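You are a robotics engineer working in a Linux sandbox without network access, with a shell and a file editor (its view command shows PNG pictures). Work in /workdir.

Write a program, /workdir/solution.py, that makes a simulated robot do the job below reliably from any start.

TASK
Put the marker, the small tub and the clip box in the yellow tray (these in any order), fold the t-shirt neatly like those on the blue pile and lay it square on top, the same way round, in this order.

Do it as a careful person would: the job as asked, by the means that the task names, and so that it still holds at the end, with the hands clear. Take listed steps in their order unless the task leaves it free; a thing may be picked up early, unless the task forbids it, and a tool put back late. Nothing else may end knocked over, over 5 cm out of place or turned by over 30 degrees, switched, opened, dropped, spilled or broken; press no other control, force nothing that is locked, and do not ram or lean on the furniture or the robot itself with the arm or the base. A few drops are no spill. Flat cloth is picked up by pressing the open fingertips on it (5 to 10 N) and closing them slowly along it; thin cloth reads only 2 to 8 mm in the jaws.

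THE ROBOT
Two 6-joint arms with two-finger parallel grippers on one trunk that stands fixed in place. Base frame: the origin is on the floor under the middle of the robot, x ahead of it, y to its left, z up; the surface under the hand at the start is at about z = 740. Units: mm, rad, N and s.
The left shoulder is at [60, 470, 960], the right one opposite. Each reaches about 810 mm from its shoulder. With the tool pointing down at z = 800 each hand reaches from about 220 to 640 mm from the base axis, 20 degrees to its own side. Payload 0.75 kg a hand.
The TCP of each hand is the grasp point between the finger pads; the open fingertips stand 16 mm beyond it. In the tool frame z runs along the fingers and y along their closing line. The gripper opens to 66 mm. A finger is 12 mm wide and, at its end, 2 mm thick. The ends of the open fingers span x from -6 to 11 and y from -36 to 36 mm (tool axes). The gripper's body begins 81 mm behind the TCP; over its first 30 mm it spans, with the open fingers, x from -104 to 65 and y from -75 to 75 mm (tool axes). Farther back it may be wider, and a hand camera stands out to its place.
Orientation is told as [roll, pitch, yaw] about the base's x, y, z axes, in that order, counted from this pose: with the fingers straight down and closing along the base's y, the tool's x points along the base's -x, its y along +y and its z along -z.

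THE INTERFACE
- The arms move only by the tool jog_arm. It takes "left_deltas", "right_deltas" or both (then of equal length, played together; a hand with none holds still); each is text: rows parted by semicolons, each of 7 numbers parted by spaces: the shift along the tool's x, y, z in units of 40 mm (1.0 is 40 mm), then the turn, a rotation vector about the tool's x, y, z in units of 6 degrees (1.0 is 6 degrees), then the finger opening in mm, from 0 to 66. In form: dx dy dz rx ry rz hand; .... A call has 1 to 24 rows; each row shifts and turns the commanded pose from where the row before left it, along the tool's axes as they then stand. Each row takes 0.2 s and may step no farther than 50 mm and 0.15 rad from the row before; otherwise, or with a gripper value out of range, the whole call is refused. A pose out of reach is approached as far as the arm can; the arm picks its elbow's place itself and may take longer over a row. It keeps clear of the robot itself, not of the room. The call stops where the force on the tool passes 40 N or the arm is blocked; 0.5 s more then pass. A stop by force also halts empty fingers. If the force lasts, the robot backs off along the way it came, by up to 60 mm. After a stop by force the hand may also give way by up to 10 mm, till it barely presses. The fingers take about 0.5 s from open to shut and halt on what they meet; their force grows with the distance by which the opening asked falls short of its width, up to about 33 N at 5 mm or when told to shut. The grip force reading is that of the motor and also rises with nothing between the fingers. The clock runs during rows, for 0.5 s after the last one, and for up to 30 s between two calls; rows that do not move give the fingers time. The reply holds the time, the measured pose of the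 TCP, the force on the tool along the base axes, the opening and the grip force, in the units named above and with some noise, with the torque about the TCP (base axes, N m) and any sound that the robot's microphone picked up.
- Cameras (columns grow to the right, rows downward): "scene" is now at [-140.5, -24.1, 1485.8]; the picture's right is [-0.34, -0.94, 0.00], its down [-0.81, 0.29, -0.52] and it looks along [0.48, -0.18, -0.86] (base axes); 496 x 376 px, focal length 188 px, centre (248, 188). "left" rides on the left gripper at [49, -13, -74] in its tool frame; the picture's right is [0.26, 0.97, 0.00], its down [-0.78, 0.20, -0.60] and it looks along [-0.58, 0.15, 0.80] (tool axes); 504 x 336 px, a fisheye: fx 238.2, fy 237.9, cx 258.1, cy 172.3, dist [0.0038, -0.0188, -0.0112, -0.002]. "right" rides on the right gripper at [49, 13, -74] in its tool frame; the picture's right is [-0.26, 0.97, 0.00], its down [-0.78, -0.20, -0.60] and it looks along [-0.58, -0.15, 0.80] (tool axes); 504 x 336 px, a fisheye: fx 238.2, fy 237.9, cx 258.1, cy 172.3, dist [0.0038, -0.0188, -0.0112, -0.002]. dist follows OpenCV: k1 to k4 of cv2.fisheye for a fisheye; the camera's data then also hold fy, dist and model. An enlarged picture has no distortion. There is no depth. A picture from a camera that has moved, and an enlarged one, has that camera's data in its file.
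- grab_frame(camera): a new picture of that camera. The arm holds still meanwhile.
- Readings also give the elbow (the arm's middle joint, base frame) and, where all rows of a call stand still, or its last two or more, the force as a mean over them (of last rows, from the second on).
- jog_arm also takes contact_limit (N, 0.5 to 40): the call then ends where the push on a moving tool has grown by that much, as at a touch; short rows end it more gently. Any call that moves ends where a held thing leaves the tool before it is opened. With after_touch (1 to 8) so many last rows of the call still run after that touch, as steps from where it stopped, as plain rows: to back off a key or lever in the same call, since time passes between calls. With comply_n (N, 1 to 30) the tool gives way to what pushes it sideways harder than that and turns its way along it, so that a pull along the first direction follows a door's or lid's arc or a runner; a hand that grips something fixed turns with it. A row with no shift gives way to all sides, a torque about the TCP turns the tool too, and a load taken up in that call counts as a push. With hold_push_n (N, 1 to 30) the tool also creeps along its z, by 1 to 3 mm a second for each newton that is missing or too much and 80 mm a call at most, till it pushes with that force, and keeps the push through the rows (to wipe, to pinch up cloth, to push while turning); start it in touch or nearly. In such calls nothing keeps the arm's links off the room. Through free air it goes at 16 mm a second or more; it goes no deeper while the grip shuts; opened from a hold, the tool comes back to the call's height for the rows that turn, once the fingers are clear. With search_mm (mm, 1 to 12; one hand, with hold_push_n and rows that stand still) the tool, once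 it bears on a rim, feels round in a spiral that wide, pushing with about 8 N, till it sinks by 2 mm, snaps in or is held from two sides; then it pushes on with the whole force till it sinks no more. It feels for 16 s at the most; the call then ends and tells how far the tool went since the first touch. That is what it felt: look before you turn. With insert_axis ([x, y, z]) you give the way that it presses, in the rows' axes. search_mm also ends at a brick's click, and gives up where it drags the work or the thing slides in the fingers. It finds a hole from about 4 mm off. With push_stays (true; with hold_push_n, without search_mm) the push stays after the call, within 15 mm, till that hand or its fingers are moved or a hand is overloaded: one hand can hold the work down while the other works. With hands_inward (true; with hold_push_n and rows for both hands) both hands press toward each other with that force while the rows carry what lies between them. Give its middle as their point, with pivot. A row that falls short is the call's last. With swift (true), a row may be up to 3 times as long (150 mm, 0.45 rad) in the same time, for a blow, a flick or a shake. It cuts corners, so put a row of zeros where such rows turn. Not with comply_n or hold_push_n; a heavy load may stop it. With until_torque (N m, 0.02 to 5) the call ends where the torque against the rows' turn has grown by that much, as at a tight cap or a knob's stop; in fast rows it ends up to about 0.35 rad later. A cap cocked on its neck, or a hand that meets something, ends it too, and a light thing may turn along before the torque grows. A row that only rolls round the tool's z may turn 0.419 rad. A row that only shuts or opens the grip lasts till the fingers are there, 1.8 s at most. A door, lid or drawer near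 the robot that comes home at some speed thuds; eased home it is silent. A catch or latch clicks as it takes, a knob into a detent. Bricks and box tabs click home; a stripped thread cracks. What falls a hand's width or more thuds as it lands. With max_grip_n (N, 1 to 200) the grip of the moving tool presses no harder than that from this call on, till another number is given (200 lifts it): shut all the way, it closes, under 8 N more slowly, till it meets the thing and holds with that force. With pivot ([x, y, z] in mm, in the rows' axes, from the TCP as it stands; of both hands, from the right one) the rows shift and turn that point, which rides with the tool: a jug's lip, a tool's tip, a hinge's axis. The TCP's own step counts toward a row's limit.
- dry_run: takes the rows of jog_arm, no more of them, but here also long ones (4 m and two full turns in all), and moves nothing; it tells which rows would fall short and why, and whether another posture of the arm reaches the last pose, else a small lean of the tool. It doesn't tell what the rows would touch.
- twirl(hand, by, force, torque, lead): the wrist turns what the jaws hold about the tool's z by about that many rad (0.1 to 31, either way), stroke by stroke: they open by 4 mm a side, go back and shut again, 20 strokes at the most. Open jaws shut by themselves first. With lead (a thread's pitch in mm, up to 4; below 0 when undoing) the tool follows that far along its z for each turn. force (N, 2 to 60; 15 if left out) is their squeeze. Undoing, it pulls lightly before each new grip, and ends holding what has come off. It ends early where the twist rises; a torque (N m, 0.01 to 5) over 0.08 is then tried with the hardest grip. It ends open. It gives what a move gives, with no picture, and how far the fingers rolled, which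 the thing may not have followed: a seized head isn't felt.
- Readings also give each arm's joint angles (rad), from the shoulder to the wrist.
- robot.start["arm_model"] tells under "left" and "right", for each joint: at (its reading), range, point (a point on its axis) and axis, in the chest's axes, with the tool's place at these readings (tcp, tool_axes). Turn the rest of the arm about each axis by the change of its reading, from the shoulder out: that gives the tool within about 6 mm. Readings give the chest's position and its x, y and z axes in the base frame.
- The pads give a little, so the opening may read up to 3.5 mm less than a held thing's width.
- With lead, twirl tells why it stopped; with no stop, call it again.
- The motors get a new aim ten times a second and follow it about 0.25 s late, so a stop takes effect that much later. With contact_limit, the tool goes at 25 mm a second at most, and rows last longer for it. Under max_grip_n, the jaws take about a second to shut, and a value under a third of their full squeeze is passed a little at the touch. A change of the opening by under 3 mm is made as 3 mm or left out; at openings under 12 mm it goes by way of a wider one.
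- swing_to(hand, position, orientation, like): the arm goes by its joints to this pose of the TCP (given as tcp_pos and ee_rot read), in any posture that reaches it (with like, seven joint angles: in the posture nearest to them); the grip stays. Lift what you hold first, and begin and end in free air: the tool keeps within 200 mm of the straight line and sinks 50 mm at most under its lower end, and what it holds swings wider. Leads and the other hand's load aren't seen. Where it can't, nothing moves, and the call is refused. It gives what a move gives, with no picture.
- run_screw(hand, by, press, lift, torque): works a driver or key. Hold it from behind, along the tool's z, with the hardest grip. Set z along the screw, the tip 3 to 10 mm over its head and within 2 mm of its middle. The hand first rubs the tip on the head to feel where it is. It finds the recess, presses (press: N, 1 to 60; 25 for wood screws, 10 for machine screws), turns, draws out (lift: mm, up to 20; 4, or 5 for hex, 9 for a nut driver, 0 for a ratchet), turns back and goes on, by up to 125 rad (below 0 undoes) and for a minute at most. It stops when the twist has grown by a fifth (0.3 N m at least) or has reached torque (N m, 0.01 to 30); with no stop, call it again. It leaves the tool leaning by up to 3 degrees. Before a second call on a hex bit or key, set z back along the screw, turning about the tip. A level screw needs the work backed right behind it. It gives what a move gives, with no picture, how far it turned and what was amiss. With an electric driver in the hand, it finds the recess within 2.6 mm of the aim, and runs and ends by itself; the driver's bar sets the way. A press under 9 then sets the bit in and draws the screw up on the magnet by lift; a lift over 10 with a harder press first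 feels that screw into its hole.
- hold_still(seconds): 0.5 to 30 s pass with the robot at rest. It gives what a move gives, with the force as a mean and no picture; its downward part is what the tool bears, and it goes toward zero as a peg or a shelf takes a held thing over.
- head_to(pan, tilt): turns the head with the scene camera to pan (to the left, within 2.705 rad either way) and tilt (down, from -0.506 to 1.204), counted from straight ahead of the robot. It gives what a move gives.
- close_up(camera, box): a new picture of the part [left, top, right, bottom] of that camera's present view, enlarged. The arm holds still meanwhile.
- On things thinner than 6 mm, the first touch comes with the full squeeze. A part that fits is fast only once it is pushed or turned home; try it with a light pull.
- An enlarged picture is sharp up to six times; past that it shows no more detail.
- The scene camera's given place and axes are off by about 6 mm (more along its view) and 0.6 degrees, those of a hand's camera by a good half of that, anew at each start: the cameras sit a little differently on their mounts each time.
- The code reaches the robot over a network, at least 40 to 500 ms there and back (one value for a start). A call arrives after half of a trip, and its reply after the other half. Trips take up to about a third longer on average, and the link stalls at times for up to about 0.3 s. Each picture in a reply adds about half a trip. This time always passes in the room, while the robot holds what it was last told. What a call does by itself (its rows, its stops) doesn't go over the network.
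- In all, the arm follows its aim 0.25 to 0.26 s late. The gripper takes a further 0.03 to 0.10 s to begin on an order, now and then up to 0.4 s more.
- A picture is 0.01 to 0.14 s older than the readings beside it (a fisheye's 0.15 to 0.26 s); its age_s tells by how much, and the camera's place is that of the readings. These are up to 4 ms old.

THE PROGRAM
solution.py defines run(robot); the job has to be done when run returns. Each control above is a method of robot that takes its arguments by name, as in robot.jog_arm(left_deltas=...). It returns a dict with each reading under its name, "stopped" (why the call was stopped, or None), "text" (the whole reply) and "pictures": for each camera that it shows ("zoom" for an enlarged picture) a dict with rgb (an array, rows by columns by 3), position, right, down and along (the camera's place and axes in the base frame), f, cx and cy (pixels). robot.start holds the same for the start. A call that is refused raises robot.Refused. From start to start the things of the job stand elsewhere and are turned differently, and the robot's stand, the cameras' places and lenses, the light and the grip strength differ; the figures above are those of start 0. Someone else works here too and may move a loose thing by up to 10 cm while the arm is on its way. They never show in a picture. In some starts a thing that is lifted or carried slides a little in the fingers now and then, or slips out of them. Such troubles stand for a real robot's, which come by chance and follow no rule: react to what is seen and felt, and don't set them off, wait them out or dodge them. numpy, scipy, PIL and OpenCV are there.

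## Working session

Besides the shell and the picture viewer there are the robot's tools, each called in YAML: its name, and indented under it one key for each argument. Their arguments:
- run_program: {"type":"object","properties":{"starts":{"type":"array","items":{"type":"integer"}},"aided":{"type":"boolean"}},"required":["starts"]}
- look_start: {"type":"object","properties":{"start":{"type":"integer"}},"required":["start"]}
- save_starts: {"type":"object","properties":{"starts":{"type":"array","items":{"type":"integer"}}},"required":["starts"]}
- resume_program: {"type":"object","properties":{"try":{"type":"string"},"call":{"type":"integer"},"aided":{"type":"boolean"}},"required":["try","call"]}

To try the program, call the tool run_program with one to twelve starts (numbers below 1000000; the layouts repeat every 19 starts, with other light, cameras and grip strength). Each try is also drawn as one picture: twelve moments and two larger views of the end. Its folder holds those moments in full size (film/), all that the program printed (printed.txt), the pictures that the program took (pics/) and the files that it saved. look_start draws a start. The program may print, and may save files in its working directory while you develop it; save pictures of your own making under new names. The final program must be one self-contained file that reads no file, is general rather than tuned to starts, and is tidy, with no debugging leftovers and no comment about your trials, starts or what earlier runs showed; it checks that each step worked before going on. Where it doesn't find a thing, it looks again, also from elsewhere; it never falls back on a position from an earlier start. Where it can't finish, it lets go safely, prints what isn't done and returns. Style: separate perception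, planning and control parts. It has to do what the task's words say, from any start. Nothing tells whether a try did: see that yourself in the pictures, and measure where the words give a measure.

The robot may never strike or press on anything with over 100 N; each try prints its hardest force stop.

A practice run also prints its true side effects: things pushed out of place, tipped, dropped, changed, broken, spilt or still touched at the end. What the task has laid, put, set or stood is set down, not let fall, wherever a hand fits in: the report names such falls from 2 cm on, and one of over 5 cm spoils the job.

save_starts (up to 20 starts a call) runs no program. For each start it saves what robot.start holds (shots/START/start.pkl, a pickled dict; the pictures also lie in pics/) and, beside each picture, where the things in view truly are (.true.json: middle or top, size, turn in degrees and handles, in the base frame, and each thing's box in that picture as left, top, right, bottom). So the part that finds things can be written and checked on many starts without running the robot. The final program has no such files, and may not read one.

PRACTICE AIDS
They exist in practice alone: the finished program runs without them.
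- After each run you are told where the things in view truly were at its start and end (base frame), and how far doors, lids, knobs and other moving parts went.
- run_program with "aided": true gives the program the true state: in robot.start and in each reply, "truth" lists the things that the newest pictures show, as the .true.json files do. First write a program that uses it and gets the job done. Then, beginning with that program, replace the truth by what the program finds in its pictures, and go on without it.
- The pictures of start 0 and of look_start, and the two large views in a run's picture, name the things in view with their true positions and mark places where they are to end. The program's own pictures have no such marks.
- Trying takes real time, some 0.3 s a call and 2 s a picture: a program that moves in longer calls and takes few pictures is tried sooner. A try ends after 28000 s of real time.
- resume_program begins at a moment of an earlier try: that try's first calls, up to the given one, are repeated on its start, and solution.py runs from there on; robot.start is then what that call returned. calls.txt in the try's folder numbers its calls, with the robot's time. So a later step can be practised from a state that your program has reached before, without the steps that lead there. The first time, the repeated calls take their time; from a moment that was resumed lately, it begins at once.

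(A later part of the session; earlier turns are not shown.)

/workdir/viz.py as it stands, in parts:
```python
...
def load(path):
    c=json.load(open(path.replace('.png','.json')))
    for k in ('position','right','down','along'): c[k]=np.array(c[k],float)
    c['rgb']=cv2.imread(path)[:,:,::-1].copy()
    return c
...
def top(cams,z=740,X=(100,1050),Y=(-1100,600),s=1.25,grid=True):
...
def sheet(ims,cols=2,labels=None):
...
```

View /workdir/tmp/a.png

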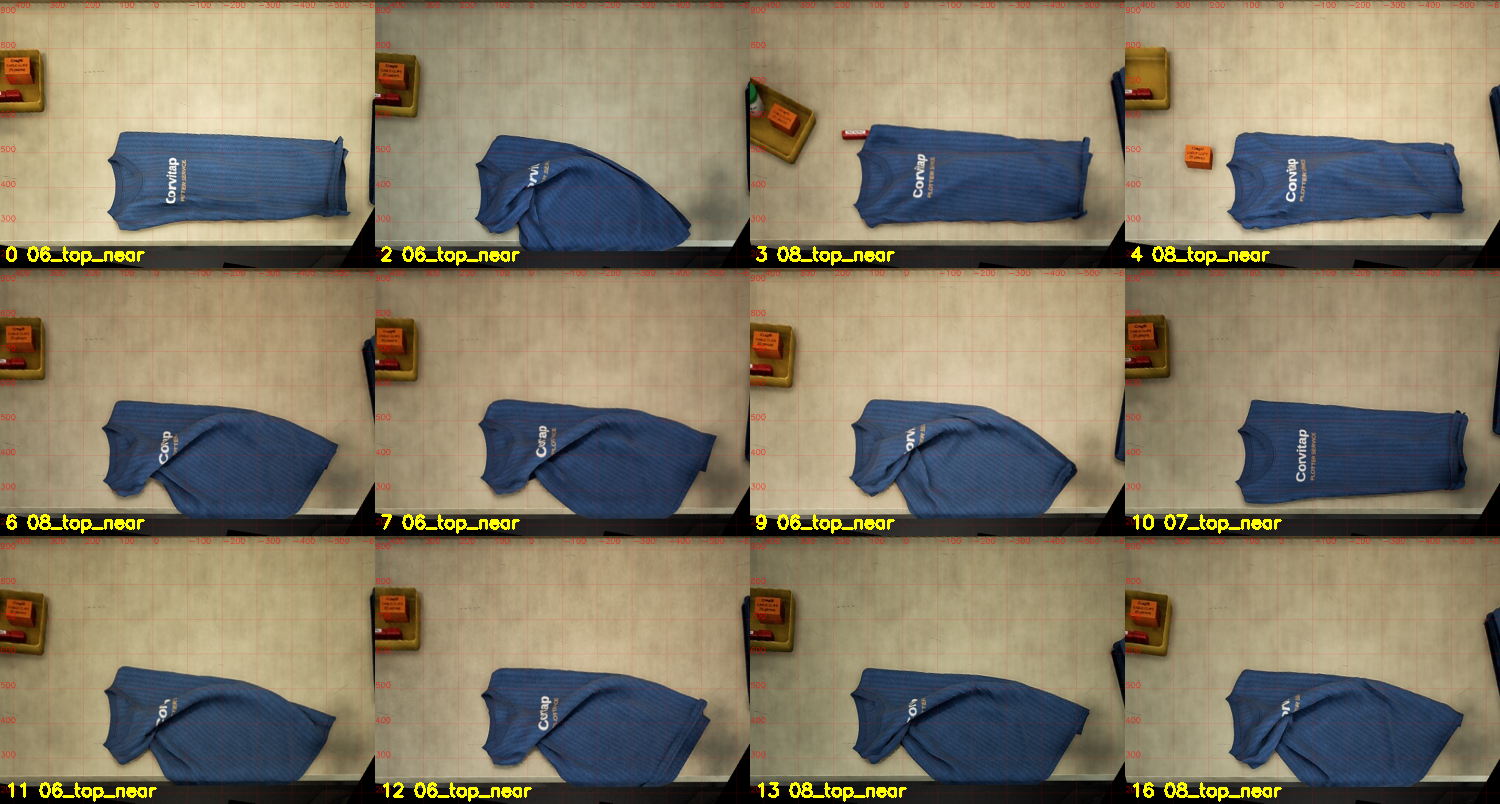

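View /workdir/tmp/b.png

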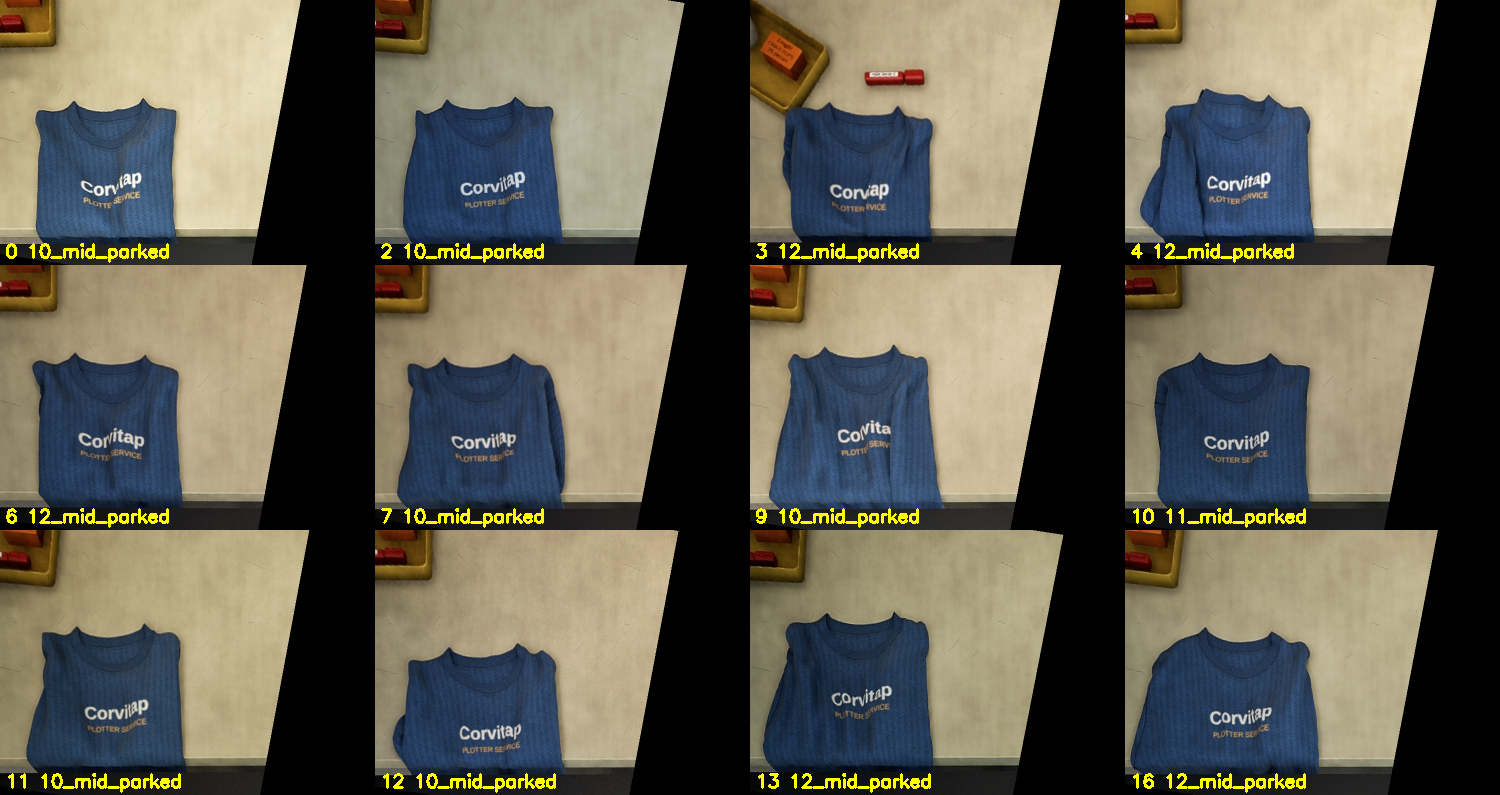

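View /workdir/tmp/c.png

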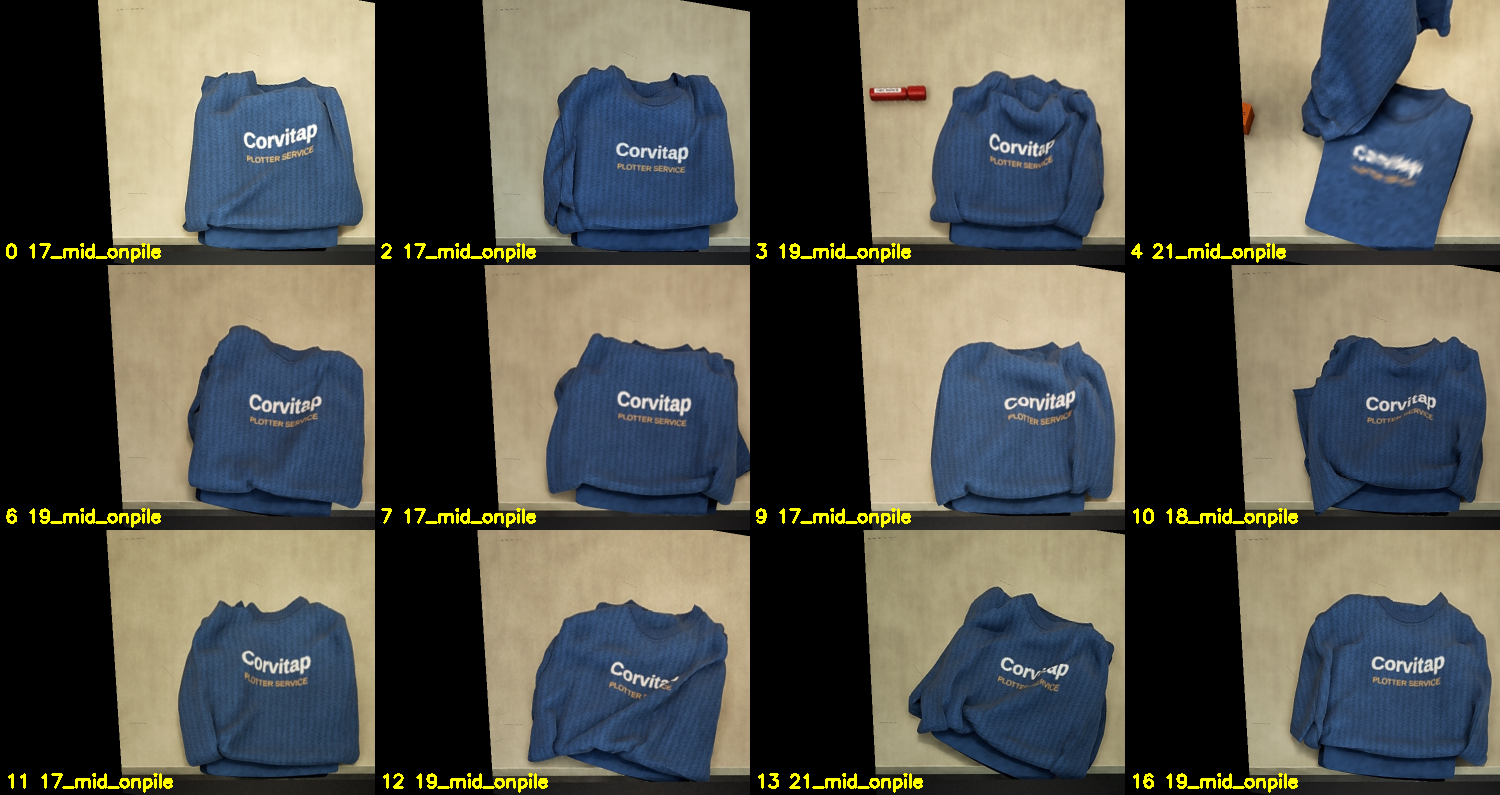

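```bash
cd /workdir && python3 ms.py 014 parkhang,parklaid,finalhang,finalhalf,finallaid 5 tmp/a.png 0,9,10,11,6; sed -n '/## far/,/## near/p' runs/014_start6/log.txt | cut -c1-330 | sed "s/'insert_axis': [^}]*//"
```

```text
## far call 157 t 203.2 {'centre': [387.0, -187.0, 729.0], 'corners': [[246.0, 94.0, 741.0], [237.0, -552.0, 681.0], [545.0, -550.0, 758.0], [560.0, 100.0, 760.0]], 'top_z': 763.0, 'own_corners': [[237.0, -552.0, 681.0], [452.0, -542.0, 742.0], [358.0, 2.0, 741.0], [220.0, -16.0, 559.0]], 'lies_open': 0.62, 'neck': [420.0, 117.0
FIND [418.7 136.7] 88.5 0.93
FIND [432.  131.4] 88.8 0.9
tilts {'left': (array([-0., -0.]), np.float64(0.0)), 'right': (array([-0., -0.]), np.float64(0.0))}
  #158 t=205.7 r=1150 n=5 {'swift': True} L[274.  82. 863.] e[-3.  5. -7.] a[ 0. -0. -0.] F[-3.  5. -0.] w55.7 R[ 283. -521.  862.] e[-5.  0. -8.] a[ 1. -2.  1.] F[0. 0. 3.] w56.3 
  #159 t=207.0 r=1153 n=3 {} L[276.  77. 765.] e[-1.  1. -3.] a[ 0. -0. -0.] F[0. 0. 2.] w55.7 R[ 278. -520.  759.] e[-10.   1.  -9.] a[ 1. -2.  0.] F[-2.  2.  2.] w56.3 
  #160 t=208.0 r=1155 n=1 {} L[275.  77. 764.] e[-2.  1. -4.] a[-0. -0. -0.] F[-1. -1.  1.] w55.7 R[ 290. -521.  766.] e[ 1. -1. -2.] a[ 0. -0. -0.] F[-3. -0.  0.] w56.3 
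  #161 t=208.9 r=1155 n=1 {} L[275.  80. 764.] e[-2.  3. -4.] a[1. 0. 0.] F[-2.  2.  0.] w55.7 
  #162 t=210.1 r=1162 n=2 {} L[276.  79. 744.] e[-1.  2.  2.] a[0. 0. 0.] F[-1.  3.  2.] w55.7 R[ 293. -522.  746.] e[ 4. -1.  4.] a[-0. -1.  0.] F[-8.  1. 19.] w55.0 
  #163 t=211.3 r=1176 n=3 {'hold_push_n': 10, } L[278.  77. 741.] e[ 0.  0. -1.] a[-0. -0.  0.] F[-4.  7. 17.] w55.7 R[ 293. -522.  747.] e[ 4. -1.  5.] a[-0. -1.  0.] F[-4.  1. 13.] w55.7 
  #164 t=213.9 r=1208 n=2 {'hold_push_n': 10, } L[278.  75. 741.] e[ 1. -2.  0.] a[-0. -0.  0.] F[-3.  4. 14.] w3.5 R[ 292. -522.  742.] e[-1.  0. -4.] a[-0. -0.  0.] F[-1.  1.  8.] w0.0 
  #165 t=215.2 r=1226 n=3 {} L[273.  83. 748.] e[ -5.   8. -23.] a[2. 1. 0.] F[ 1. -2. -3.] w3.5 R[ 290. -521.  767.] e[-1.  1. -5.] a[0. 1. 0.] F[ 3. -2. -3.] w0.0 
PINCH [('left', 3.5, 29.8), ('right', 0.0, 23.7)]
  #166 t=216.6 r=1242 n=2 {} R[ 290. -521.  767.] e[-2.  1. -5.] a[0. 1. 0.] F[ 4. -1. -2.] w65.9 
  #167 t=217.4 r=1252 n=1 {} R[ 290. -521.  767.] e[ 1. -0. -1.] a[-0. -0.  0.] F[0. 0. 1.] w65.9 
  #168 t=218.4 r=1265 n=2 {} R[ 290. -521.  747.] e[ 1. -0.  5.] a[-0. -1.  0.] F[-8.  1. 19.] w64.6 
  #169 t=219.7 r=1281 n=3 {'hold_push_n': 12, } R[ 290. -521.  747.] e[ 1. -0.  5.] a[-0. -1.  0.] F[-6.  1. 13.] w65.3 
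  #170 t=221.1 r=1298 n=2 {'hold_push_n': 12, } R[ 288. -521.  742.] e[-2.  0. -5.] a[-0.  0.  0.] F[-3.  1.  7.] w0.0 
  #171 t=222.3 r=1312 n=3 {} R[ 288. -521.  764.] e[ 1.  0. -8.] a[0. 1. 0.] F[ 4.  0. -3.] w0.0 
PINCH [('right', 0.0, 22.2)]
  #172 t=223.7 r=1326 n=2 {} R[ 288. -521.  765.] e[ 0.  0. -8.] a[0. 1. 0.] F[ 4. -0. -2.] w65.9 
  #173 t=224.7 r=1338 n=1 {} R[ 289. -521.  765.] e[-0.  0. -3.] a[ 0. -0.  0.] F[-2.  0.  1.] w65.9 
  #174 t=225.6 r=1348 n=1 {} R[ 288. -521.  765.] e[-1. -0. -3.] a[-0.  0. -0.] F[-2.  0. -2.] w65.9 
  #175 t=226.7 r=1361 n=2 {} R[ 291. -521.  747.] e[ 2. -0.  5.] a[-0. -1.  0.] F[-8.  0. 22.] w64.3 
  #176 t=227.9 r=1375 n=3 {'hold_push_n': 12, } R[ 291. -521.  748.] e[ 2. -0.  6.] a[-0. -0. -0.] F[-5. -0. 13.] w65.0 
  #177 t=230.1 r=1403 n=2 {'hold_push_n': 12, } R[ 290. -521.  742.] e[-1. -0. -5.] a[-0. -0. -0.] F[-6. -1. 23.] w0.0 
  #178 t=231.3 r=1417 n=3 {} R[ 288. -520.  764.] e[-2.  1. -9.] a[-0.  1. -0.] F[ 4. -1. -2.] w0.0 
PINCH [('right', 0.0, 22.5)]
  #179 t=233.6 r=1445 n=8 {} L[463.  87. 957.] e[-9.  6. -3.] a[ 1.  1. -0.] F[-7.  7. -3.] w3.5 R[ 484. -519.  953.] e[-0. -1. -7.] a[-0.  0. -0.] F[-5.  1. -1.] w0.0 
  #180 t=236.6 r=1488 n=11 {} L[284.  81. 753.] e[ 2.  3. -2.] a[-0.  0.  0.] F[ 2. -2.  3.] w3.5 R[ 298. -521.  753.] e[ 4.  1. -2.] a[-0. -1.  0.] F[1. 1. 3.] w0.0 
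  #181 t=237.8 r=1502 n=2 {} L[283.  81. 752.] e[ 1.  3. -3.] a[-0.  0.  0.] F[ 1. -0.  1.] w40.3 R[ 297. -521.  753.] e[ 3.  1. -2.] a[-0. -1.  0.] F[ 0. -0.  1.] w40.0 
  #182 t=239.1 r=1510 n=3 {'swift': True} L[276.  86. 861.] e[ -6.   8. -24.] a[2. 1. 0.] F[-0.  1. -3.] w40.3 R[ 296. -520.  871.] e[ -3.   3. -14.] a[-0.  1. -0.] F[ 0. -0. -3.] w40.0 
  #183 t=240.5 r=1512 n=4 {'swift': True} L[333. 479. 957.] e[ -7.  -1. -23.] a[-0.  2. -1.] F[ 0.  1. -3.] w40.3 R[ 341. -479.  970.] e[  1.   1. -10.] a[-0.  1. -1.] F[-1. -1. -2.] w40.0 
## near call 185 t 240.5 {'centre': [393.0, -125.0, 745.0], 'corners': [[242.0, -421.0, 737.0], [427.0, -527.0, 753.0], [551.0, 101.0, 745.0], [327.0, 146.0, 742.0]], 'top_z': 801.0, 'own_corners': [[223.0, -303.0, 567.0], [375.0, -507.0, 742.0], [351.0, 2.0, 741.0], [471.0, 93.0, 748.0]], 'lies_open': 0.49, 'neck': [404.0, 126.
```

View /workdir/tmp/a.png

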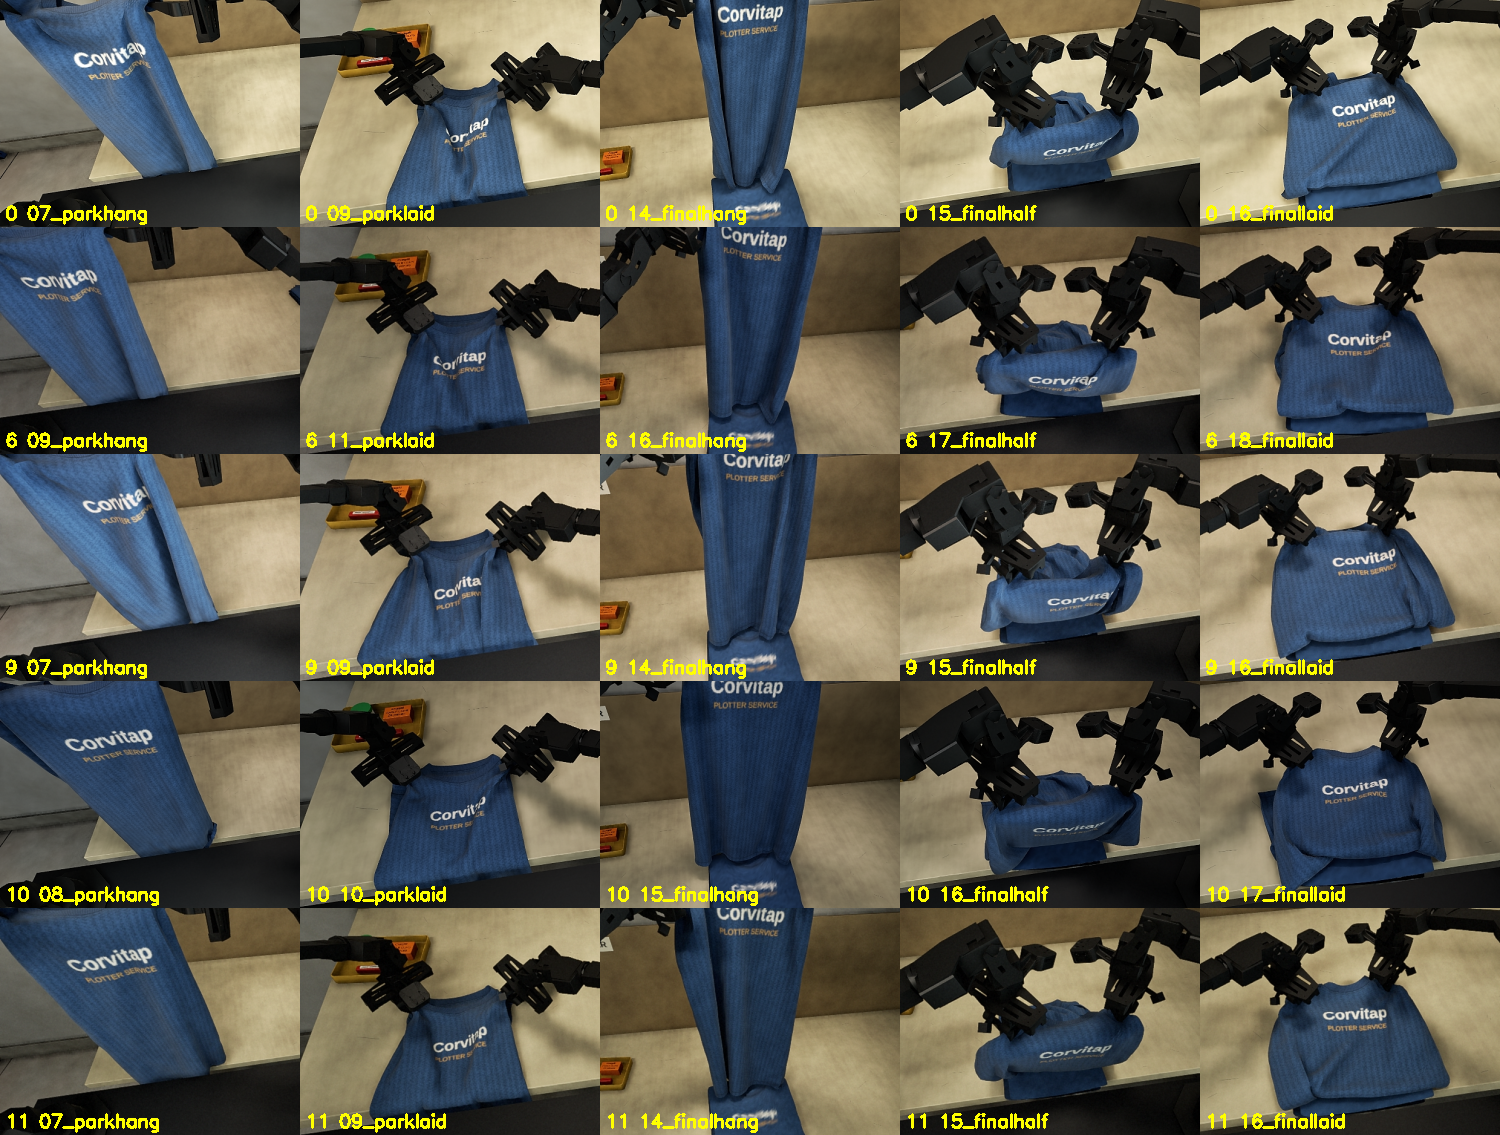

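```bash
cd /workdir && python3 -c "
from viz import *
ims=[]
c=[load(f) for f in sorted(glob.glob('runs/014_start6/pics/*scene.png'))]
for z in (740,830,860):
  ims.append(top([c[1]],z,X=(-100,450),Y=(-750,-200),s=1.1))
c=load('shots/0/pics/000_scene.png')
for z in (740,830,860):
  ims.append(top([c],z,X=(-100,450),Y=(-750,-200),s=1.1))
s=sheet(ims,3); cv2.imwrite('tmp/a.png',(255*(s/255.)**.5).astype(np.uint8))
"; for s in 0 3 4 10 9; do echo == $s; sed -n '/## far/,/## near/p' runs/014_start$s/log.txt | grep -B3 PINCH | grep -v "^--" | sed "s/'insert_axis': [^}]*//; s/L\[.*R\[/R[/" | cut -c1-150; done
```

```text
== 0
  #138 t=202.4 r=1054 n=3 {'hold_push_n': 10, } R[ 311. -540.  745.] e[ 2. -1.  3.] a[-0. -0.  0.] F[-4.  2.  8.] w55.9 
  #139 t=204.8 r=1084 n=2 {'hold_push_n': 10, } R[ 311. -540.  743.] e[-0.  0. -2.] a[-0. -0. -0.] F[-3.  1. 12.] w0.0 
  #140 t=206.1 r=1098 n=3 {} R[ 311. -540.  767.] e[-1. -0. -7.] a[0. 1. 0.] F[ 4. -1. -3.] w0.0 
PINCH [('left', 4.2, 25.3), ('right', 0.0, 25.9)]
  #144 t=211.2 r=1141 n=3 {'hold_push_n': 12, } R[ 309. -539.  745.] e[-1. -1.  3.] a[-0. -1.  0.] F[-5.  3. 14.] w65.0 
  #145 t=213.1 r=1161 n=2 {'hold_push_n': 12, } R[ 310. -539.  743.] e[ 2.  1. -2.] a[-0. -1. -0.] F[-4.  1. 17.] w0.0 
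  #146 t=214.4 r=1175 n=3 {} R[ 308. -538.  763.] e[ -2.   1. -10.] a[-0.  1. -0.] F[ 3. -1. -3.] w0.0 
PINCH [('right', 0.0, 25.5)]
  #152 t=221.3 r=1244 n=3 {'hold_push_n': 12, } R[ 312. -541.  745.] e[ 2. -2.  3.] a[-0. -1.  0.] F[-6.  1. 17.] w65.4 
  #153 t=223.2 r=1265 n=2 {'hold_push_n': 12, } R[ 314. -541.  743.] e[ 2.  0. -2.] a[-0. -1. -0.] F[-4.  0. 17.] w2.1 
  #154 t=224.6 r=1277 n=3 {} R[ 314. -540.  763.] e[ -1.   0. -10.] a[ 0.  0. -0.] F[ 4. -1. -4.] w2.1 
PINCH [('right', 2.1, 32.6)]
== 3
  #154 t=195.7 r=975 n=3 {'hold_push_n': 10, } R[ 315. -520.  745.] e[ 8. -1.  3.] a[-0. -2.  0.] F[-8.  1. 22.] w54.7 
  #155 t=198.3 r=1013 n=2 {'hold_push_n': 10, } R[ 317. -520.  743.] e[ 2. -0. -2.] a[-0. -2.  0.] F[-2.  2. 13.] w1.9 
  #156 t=199.7 r=1031 n=3 {} R[ 313. -519.  765.] e[-4.  1. -8.] a[ 0. -0.  0.] F[ 4.  0. -2.] w1.7 
PINCH [('left', 3.6, 33.2), ('right', 1.7, 32.4)]
  #162 t=205.8 r=1093 n=3 {'hold_push_n': 12, } R[ 315. -522.  746.] e[ 8. -3.  4.] a[-0. -2. -0.] F[-8.  2. 21.] w64.8 
  #163 t=208.6 r=1137 n=2 {'hold_push_n': 12, } R[ 318. -522.  743.] e[ 3. -0. -3.] a[-0. -2. -0.] F[-3.  1. 14.] w2.7 
  #164 t=209.8 r=1155 n=3 {} R[ 313. -521.  764.] e[-5.  0. -9.] a[-0.  0. -0.] F[ 3. -1. -3.] w2.6 
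PINCH [('right', 2.6, 32.8)]
  #170 t=215.9 r=1215 n=3 {'hold_push_n': 12, } R[ 315. -521.  746.] e[ 8. -1.  4.] a[-0. -2. -0.] F[-9.  2. 21.] w64.8 
  #171 t=221.8 r=1291 n=2 {'hold_push_n': 12, } R[ 318. -521.  743.] e[ 3. -0. -3.] a[-0. -2. -0.] F[-2.  0. 13.] w6.8 
  #172 t=223.5 r=1312 n=3 {} R[ 313. -520.  764.] e[-5.  2. -9.] a[ 0. -0.  0.] F[ 5.  0. -2.] w3.9 
PINCH [('right', 3.9, 32.5)]
== 4
  #176 t=256.8 r=1400 n=3 {'hold_push_n': 10, } R[ 327. -513.  745.] e[7. 0. 3.] a[-0. -2. -0.] F[-5. -1. 14.] w55.2 
  #177 t=259.2 r=1432 n=2 {'hold_push_n': 10, } R[ 328. -512.  743.] e[ 0.  0. -2.] a[-0. -2. -0.] F[-3. -1. 11.] w0.0 
  #178 t=260.6 r=1449 n=3 {} R[ 325. -513.  764.] e[-3. -1. -9.] a[-0. -1.  0.] F[ 5. -1. -2.] w0.0 
PINCH [('left', 4.2, 23.4), ('right', 0.0, 26.2)]
  #184 t=268.2 r=1519 n=3 {'hold_push_n': 12, } R[ 328. -515.  745.] e[ 7. -2.  3.] a[-0. -2. -0.] F[-9.  1. 23.] w64.9 
  #185 t=270.2 r=1543 n=2 {'hold_push_n': 12, } R[ 329. -516.  743.] e[ 1. -0. -3.] a[-0. -2. -0.] F[-4. -0. 14.] w0.0 
  #186 t=271.7 r=1560 n=3 {} R[ 325. -515.  762.] e[ -4.   1. -10.] a[-0.  0. -0.] F[ 4. -0. -2.] w0.0 
PINCH [('right', 0.0, 25.7)]
  #192 t=279.5 r=1634 n=3 {'hold_push_n': 12, } R[ 329. -514.  745.] e[ 9. -1.  3.] a[-0. -2.  0.] F[-8.  1. 21.] w65.1 
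  #193 t=281.5 r=1657 n=2 {'hold_push_n': 12, } R[ 331. -515.  743.] e[ 2. -0. -2.] a[-0. -2.  0.] F[-3.  0. 19.] w2.1 
  #194 t=282.9 r=1671 n=3 {} R[ 326. -513.  759.] e[ -5.   2. -14.] a[ 0. -0.  0.] F[ 4. -0. -3.] w2.1 
PINCH [('right', 2.1, 33.5)]
== 10
  #149 t=242.5 r=1215 n=3 {'hold_push_n': 10, } R[ 313. -510.  748.] e[ 5. -1.  6.] a[ 0. -1.  0.] F[-1. -2. 12.] w56.2 
  #150 t=245.3 r=1259 n=2 {'hold_push_n': 10, } R[ 313. -509.  744.] e[ 1.  0. -4.] a[ 0. -1.  0.] F[-2. -1. 15.] w0.0 
  #151 t=246.8 r=1277 n=3 {} R[ 309. -508.  765.] e[-4.  2. -9.] a[0. 1. 0.] F[ 4. -1. -3.] w0.0 
PINCH [('left', 3.3, 32.8), ('right', 0.0, 21.5)]
  #155 t=252.3 r=1340 n=3 {'hold_push_n': 12, } R[ 307. -508.  748.] e[-1.  1.  6.] a[ 0. -1.  1.] F[-2.  1. 17.] w65.5 
  #156 t=255.0 r=1378 n=2 {'hold_push_n': 12, } R[ 307. -508.  745.] e[-0. -1. -3.] a[-0. -1.  0.] F[-2.  0. 14.] w2.2 
  #157 t=256.4 r=1398 n=3 {} R[ 301. -508.  763.] e[ -6.   0. -12.] a[0. 1. 0.] F[ 4.  0. -2.] w2.2 
PINCH [('right', 2.2, 27.1)]
  #162 t=263.1 r=1474 n=3 {'hold_push_n': 12, } R[ 311. -510.  749.] e[ 3. -1.  7.] a[-0. -1.  0.] F[-5.  1. 14.] w64.8 
  #163 t=265.6 r=1521 n=2 {'hold_push_n': 12, } R[ 312. -511.  746.] e[ 1. -0. -3.] a[-0. -1. -0.] F[-3.  0. 16.] w6.3 
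  #164 t=267.2 r=1559 n=3 {} R[ 307. -510.  767.] e[-4.  1. -9.] a[ 0.  1. -0.] F[ 4.  0. -3.] w5.9 
PINCH [('right', 5.9, 24.3)]
== 9
  #131 t=186.8 r=914 n=3 {'hold_push_n': 10, } R[ 298. -507.  747.] e[ 3. -2.  5.] a[ 0. -0.  0.] F[-4.  0. 12.] w54.9 
  #132 t=192.8 r=963 n=2 {'hold_push_n': 10, } R[ 298. -507.  742.] e[ 0.  0. -4.] a[ 0. -0.  0.] F[-3. -0. 13.] w0.0 
  #133 t=194.6 r=982 n=3 {} R[ 295. -507.  765.] e[-3. -0. -8.] a[0. 1. 0.] F[ 3. -1. -3.] w0.0 
PINCH [('left', 3.4, 32.5), ('right', 0.0, 23.2)]
  #139 t=201.3 r=1032 n=3 {'hold_push_n': 12, } R[ 294. -505.  748.] e[-0.  1.  6.] a[-0. -1.  0.] F[-6. -0. 17.] w64.7 
  #140 t=203.4 r=1052 n=2 {'hold_push_n': 12, } R[ 296. -505.  742.] e[ 1. -0. -6.] a[-0. -1.  0.] F[-8.  1. 24.] w0.0 
  #141 t=204.7 r=1065 n=3 {} R[ 294. -505.  763.] e[-2.  0. -9.] a[-0.  1. -0.] F[ 4. -2. -2.] w0.0 
PINCH [('right', 0.0, 23.6)]
  #147 t=211.5 r=1117 n=3 {'hold_push_n': 12, } R[ 297. -508.  748.] e[ 2. -2.  6.] a[-0. -1. -0.] F[-6.  0. 13.] w65.0 
  #148 t=213.7 r=1137 n=2 {'hold_push_n': 12, } R[ 297. -507.  742.] e[ 0.  0. -5.] a[-0. -0. -0.] F[-6.  1. 18.] w0.0 
  #149 t=215.0 r=1151 n=3 {} R[ 299. -508.  764.] e[ 1. -0. -8.] a[-0.  0. -0.] F[ 4. -1. -3.] w0.0 
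PINCH [('right', 0.0, 25.9)]
```

View /workdir/tmp/a.png

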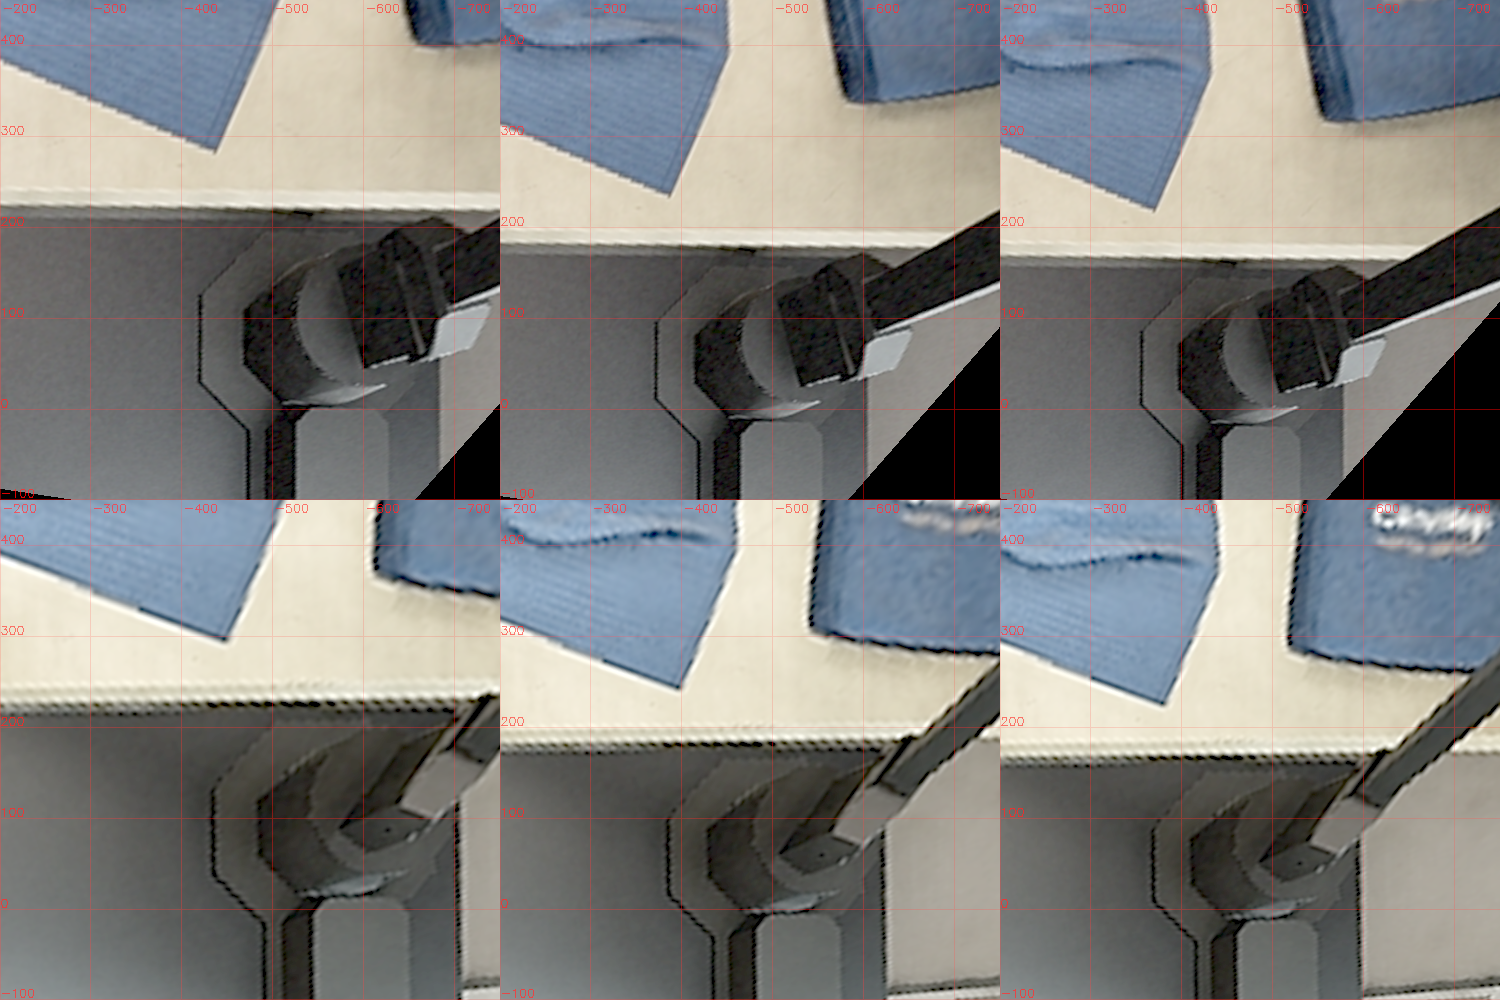

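```bash
cd /workdir && for s in 0 3 10 6; do echo == $s; grep -E "^## (near|parkhang|parked|finalhang|onpile)" runs/014_start$s/log.txt | sed "s/\.0//g; s/'centre': \[[^]]*\], //; s/'lies_open.*//" | cut -c1-300; done; which gcc cc g++ clang tcc; python3 -c "import numba" ; python3 -c "import mujoco"; nproc; sed -n '/## near/,/## parkhang/p' runs/014_start0/log.txt | cut -c1-250 | sed "s/'insert_axis': [^}]*//"
```

```text
== 0
## near call 161 t 234.1 {'corners': [[271, 93, 758], [314, -554, 749], [535, -528, 750], [548, 92, 753]], 'top_z': 777, 'own_corners': [[452, -503, 746], [474, -545, 742], [407, -17, 754], [373, 31, 741]], 
## parkhang call 173 t 259.1 {'corners': [[177, 85, 786], [304, 100, 1326], [271, 343, 1367], [196, 324, 798]], 'top_z': 1367, 'own_corners': [[230, 337, 779], [236, 141, 773], [249, 188, 1246], [254, 337, 1192]], 
## parked call 181 t 272.9 {'corners': [[198, 107, 343], [483, 67, 749], [473, 342, 760], [213, 355, 323]], 'top_z': 772, 'own_corners': [[243, 353, 319], [248, 146, 338], [348, 161, 742], [270, 308, 741]], 
## finalhang call 210 t 319.4 {'corners': [[464, -8, 1223], [480, -234, 1071], [588, -214, 1145], [548, 6, 793]], 'top_z': 1429, 'own_corners': [[470, -49, 781], [465, -157, 781], [540, -179, 1178], [551, -46, 1227]], 
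## onpile call 218 t 333 {'corners': [[272, -307, 762], [453, -275, 784], [543, 12, 785], [254, 49, 764]], 'top_z': 836, 'own_corners': [[462, -50, 781], [468, -162, 780], [325, -220, 786], [343, 8, 796]], 
== 3
## near call 179 t 232.7 {'corners': [[288, 104, 757], [314, -523, 763], [525, -523, 764], [496, 134, 742]], 'top_z': 788, 'own_corners': [[419, -507, 753], [471, -530, 742], [373, 1, 741], [475, 38, 744]], 
## parkhang call 200 t 270.2 {'corners': [[192, 64, 769], [281, 79, 1338], [268, 341, 1379], [204, 350, 788]], 'top_z': 1388, 'own_corners': [[264, 325, 781], [242, 78, 763], [270, 188, 1223], [293, 268, 1200]], 
## parked call 209 t 284.4 {'corners': [[240, 59, 684], [451, 54, 757], [464, 339, 768], [211, 360, 341]], 'top_z': 774, 'own_corners': [[267, 322, 332], [259, 107, 312], [324, 115, 741], [294, 286, 746]], 
## finalhang call 238 t 330.1 {'corners': [[416, -216, 781], [505, -281, 1191], [582, -28, 1212], [492, -19, 1379]], 'top_z': 1427, 'own_corners': [[482, -54, 790], [454, -208, 781], [499, -164, 1202], [584, -32, 1241]], 
## onpile call 247 t 344.8 {'corners': [[225, -255, 790], [450, -283, 782], [550, -57, 786], [276, 60, 759]], 'top_z': 846, 'own_corners': [[482, -44, 781], [454, -208, 780], [328, -203, 807], [355, -5, 787]], 
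== 10
## near call 171 t 278.3 {'corners': [[258, 93, 758], [303, -525, 760], [506, -529, 748], [551, 75, 752]], 'top_z': 778, 'own_corners': [[397, -462, 742], [488, -482, 741], [355, -8, 741], [446, 12, 744]], 
## parkhang call 192 t 321.7 {'corners': [[219, 361, 1290], [214, 81, 793], [299, 83, 1326], [256, 366, 1342]], 'top_z': 1368, 'own_corners': [[242, 320, 751], [244, 126, 786], [281, 142, 1238], [234, 352, 1162]], 
## parked call 201 t 339 {'corners': [[218, 372, 354], [221, 62, 369], [499, 52, 749], [493, 347, 743]], 'top_z': 769, 'own_corners': [[242, 369, 351], [257, 122, 355], [324, 89, 741], [270, 343, 741]], 
## finalhang call 229 t 392.5 {'corners': [[472, 39, 814], [480, -269, 886], [588, -260, 1162], [520, 49, 810]], 'top_z': 1423, 'own_corners': [[535, 28, 807], [474, -242, 781], [520, -178, 1211], [553, -61, 1233]], 
## onpile call 238 t 418.9 {'corners': [[211, 40, 761], [243, -287, 769], [512, -259, 809], [481, 91, 752]], 'top_z': 836, 'own_corners': [[484, 82, 742], [474, -238, 781], [336, -204, 785], [338, 24, 779]], 
== 6
## near call 185 t 240.5 {'corners': [[242, -421, 737], [427, -527, 753], [551, 101, 745], [327, 146, 742]], 'top_z': 801, 'own_corners': [[223, -303, 567], [375, -507, 742], [351, 2, 741], [471, 93, 748]], 
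## parkhang call 206 t 274.8 {'corners': [[182, 329, 767], [186, 74, 778], [297, 107, 1313], [263, 352, 1374]], 'top_z': 1374, 'own_corners': [[214, 293, 761], [244, 126, 766], [272, 144, 1221], [279, 306, 1189]], 
## parked call 214 t 288.1 {'corners': [[217, 354, 356], [231, 69, 357], [496, 68, 742], [498, 339, 766]], 'top_z': 781, 'own_corners': [[264, 313, 351], [258, 119, 340], [350, 157, 741], [318, 329, 741]], 
## finalhang call 242 t 335.2 {'corners': [[436, -228, 829], [574, -261, 1166], [568, -49, 1293], [469, -17, 809]], 'top_z': 1422, 'own_corners': [[508, -62, 808], [446, -196, 781], [530, -172, 1213], [579, -65, 1258]], 
## onpile call 250 t 348.6 {'corners': [[232, -306, 760], [494, -271, 810], [558, -39, 799], [256, 39, 793]], 'top_z': 834, 'own_corners': [[512, -72, 781], [446, -203, 781], [333, -194, 789], [393, 24, 752]], 
2
## near call 161 t 234.1 {'centre': [416.0, -188.0, 748.0], 'corners': [[271.0, 93.0, 758.0], [314.0, -554.0, 749.0], [535.0, -528.0, 750.0], [548.0, 92.0, 753.0]], 'top_z': 777.0, 'own_corners': [[452.0, -503.0, 746.0], [474.0, -545.0, 742.0], [407.
FIND [403.  128.7] 90.4 1.0
tilts {'left': (array([ 7.3, -8.9]), np.float64(0.0)), 'right': (array([17. , 21.3]), np.float64(0.0))}
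  #162 t=237.1 r=1387 n=6 {'swift': True} L[292.  52. 864.] e[-4.  9. -6.] a[0. 0. 0.] F[-3.  5.  0.] w60.0 R[512.  41. 865.] e[ 0. -4. -5.] a[-1.  0. -0.] F[-8. -8. -0.] w60.0 
  #163 t=238.4 r=1389 n=3 {} L[293.  46. 767.] e[-3.  3. -1.] a[-1.  0. -1.] F[ 1. -1.  2.] w60.0 R[509.  42. 767.] e[-2. -3. -1.] a[-1. -0. -0.] F[1. 1. 2.] w60.0 
  #164 t=239.4 r=1397 n=1 {} L[295.  47. 764.] e[-0.  4. -4.] a[0. 0. 0.] F[-2.  4.  1.] w60.0 R[508.  44. 763.] e[-3.  0. -5.] a[-0. -0. -0.] F[-5. -5.  1.] w60.0 
  #165 t=240.3 r=1402 n=1 {} L[295.  43. 766.] e[-1.  0. -2.] a[ 0. -0.  0.] F[-3.  5.  1.] w60.0 R[512.  44. 766.] e[-0. -0. -2.] a[ 0.  0. -0.] F[-8. -8.  1.] w60.0 
  #166 t=241.4 r=1412 n=2 {} L[296.  41. 746.] e[-0. -2.  4.] a[-0. -0. -0.] F[-3.  4.  6.] w60.0 R[513.  45. 749.] e[2. 1. 7.] a[ 0. -0.  0.] F[-8. -7.  6.] w60.0 
  #167 t=242.8 r=1429 n=3 {'hold_push_n': 10, } L[297.  39. 746.] e[ 1. -4.  4.] a[-1. -1. -0.] F[-3.  5. 12.] w60.0 R[515.  47. 749.] e[4. 3. 7.] a[ 1. -1.  0.] F[-7. -
  #168 t=248.8 r=1521 n=2 {'hold_push_n': 10, } L[301.  38. 746.] e[ 5. -1.  0.] a[-1. -1. -0.] F[ 1.  2. 12.] w6.3 R[517.  52. 749.] e[1. 4. 0.] a[ 2. -1.  0.] F[-7. -7
  #169 t=250.7 r=1548 n=3 {} L[296.  48. 753.] e[ -6.  11. -24.] a[2. 1. 0.] F[ 4. -1. -4.] w4.8 R[509.  46. 750.] e[ -8.  -6. -29.] a[-1.  1.  0.] F[ 6. 10. -1.] w6.7 
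PINCH [('left', 4.8, 33.1), ('right', 6.7, 11.8)]
  #171 t=257.8 r=1656 n=28 {} L[ 243.  305. 1345.] e[ -7.   9. -16.] a[-0. -0.  0.] F[ 1. -1.  6.] w4.4 R[ 258.  114. 1350.] e[  8.  -0. -11.] a[-1. -0. -0.] F[-2. -6. -6.] w6.5 
  #172 t=259.1 r=1676 n=3 {} L[ 243.  306. 1344.] e[ -7.  10. -17.] a[-0.  0.  0.] F[ 2. -2.  5.] w4.4 R[ 258.  116. 1349.] e[  8.   1. -12.] a[-1. -0.  0.] F[-2. -6. -6.] w6.5 
## parkhang call 173 t 259.1 {'centre': [221.0, 197.0, 1122.0], 'corners': [[177.0, 85.0, 786.0], [304.0, 100.0, 1326.0], [271.0, 343.0, 1367.0], [196.0, 324.0, 798.0]], 'top_z': 1367.0, 'own_corners': [[230.0, 337.0, 779.0], [236.0, 141.0, 773.0], [which: no gcc in (/usr/local/sbin:/usr/local/bin:/usr/sbin:/usr/bin:/sbin:/bin)
which: no cc in (/usr/local/sbin:/usr/local/bin:/usr/sbin:/usr/bin:/sbin:/bin)
which: no g++ in (/usr/local/sbin:/usr/local/bin:/usr/sbin:/usr/bin:/sbin:/bin)
which: no clang in (/usr/local/sbin:/usr/local/bin:/usr/sbin:/usr/bin:/sbin:/bin)
which: no tcc in (/usr/local/sbin:/usr/local/bin:/usr/sbin:/usr/bin:/sbin:/bin)
Traceback (most recent call last):
  File "<string>", line 1, in <module>
    import numba
ModuleNotFoundError: No module named 'numba'
```

```bash
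cd /workdir && python3 ms.py 014 top_B1,top_far 4 tmp/a.png 0,2,3,6,7,9,10,11 ; for s in 0 2 3 6 7 9 10 11; do grep -E "^## (far)" runs/014_start$s/log.txt | sed "s/\.0//g; s/'centre': \[[^]]*\], //; s/'lies_open.*//" | cut -c1-300; done
```

```text
## far call 132 t 194 {'corners': [[245, 73, 741], [229, -559, 707], [561, -522, 744], [563, 100, 746]], 'top_z': 777, 'own_corners': [[215, -539, 718], [499, -546, 742], [368, -16, 742], [210, -37, 575]], 
## far call 131 t 183.8 {'corners': [[244, 102, 736], [244, -524, 740], [531, -548, 747], [550, 97, 756]], 'top_z': 764, 'own_corners': [[249, -515, 657], [544, -523, 758], [361, 13, 741], [212, -3, 553]], 
## far call 148 t 187.9 {'corners': [[245, 85, 739], [227, -547, 700], [540, -555, 748], [516, 136, 744]], 'top_z': 791, 'own_corners': [[227, -547, 700], [498, -538, 742], [379, 0, 741], [225, -12, 580]], 
## far call 157 t 203.2 {'corners': [[246, 94, 741], [237, -552, 681], [545, -550, 758], [560, 100, 760]], 'top_z': 763, 'own_corners': [[237, -552, 681], [452, -542, 742], [358, 2, 741], [220, -16, 559]], 
## far call 127 t 170.6 {'corners': [[246, 74, 738], [230, -571, 733], [555, -546, 756], [544, 110, 759]], 'top_z': 766, 'own_corners': [[230, -571, 733], [421, -538, 741], [354, 12, 741], [227, -42, 575]], 
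## far call 125 t 178.6 {'corners': [[239, -515, 722], [544, -552, 743], [564, 94, 754], [247, 96, 742]], 'top_z': 774, 'own_corners': [[240, -506, 667], [538, -545, 751], [380, -29, 741], [212, -8, 572]], 
## far call 143 t 232.7 {'corners': [[246, 59, 742], [209, -530, 718], [563, -523, 759], [560, 91, 743]], 'top_z': 778, 'own_corners': [[212, -491, 726], [524, -481, 741], [361, -10, 741], [213, -65, 570]], 
## far call 125 t 213.2 {'corners': [[245, 93, 741], [225, -546, 674], [533, -547, 764], [558, 109, 759]], 'top_z': 766, 'own_corners': [[225, -546, 674], [536, -530, 752], [353, 3, 741], [218, -9, 570]], 
```

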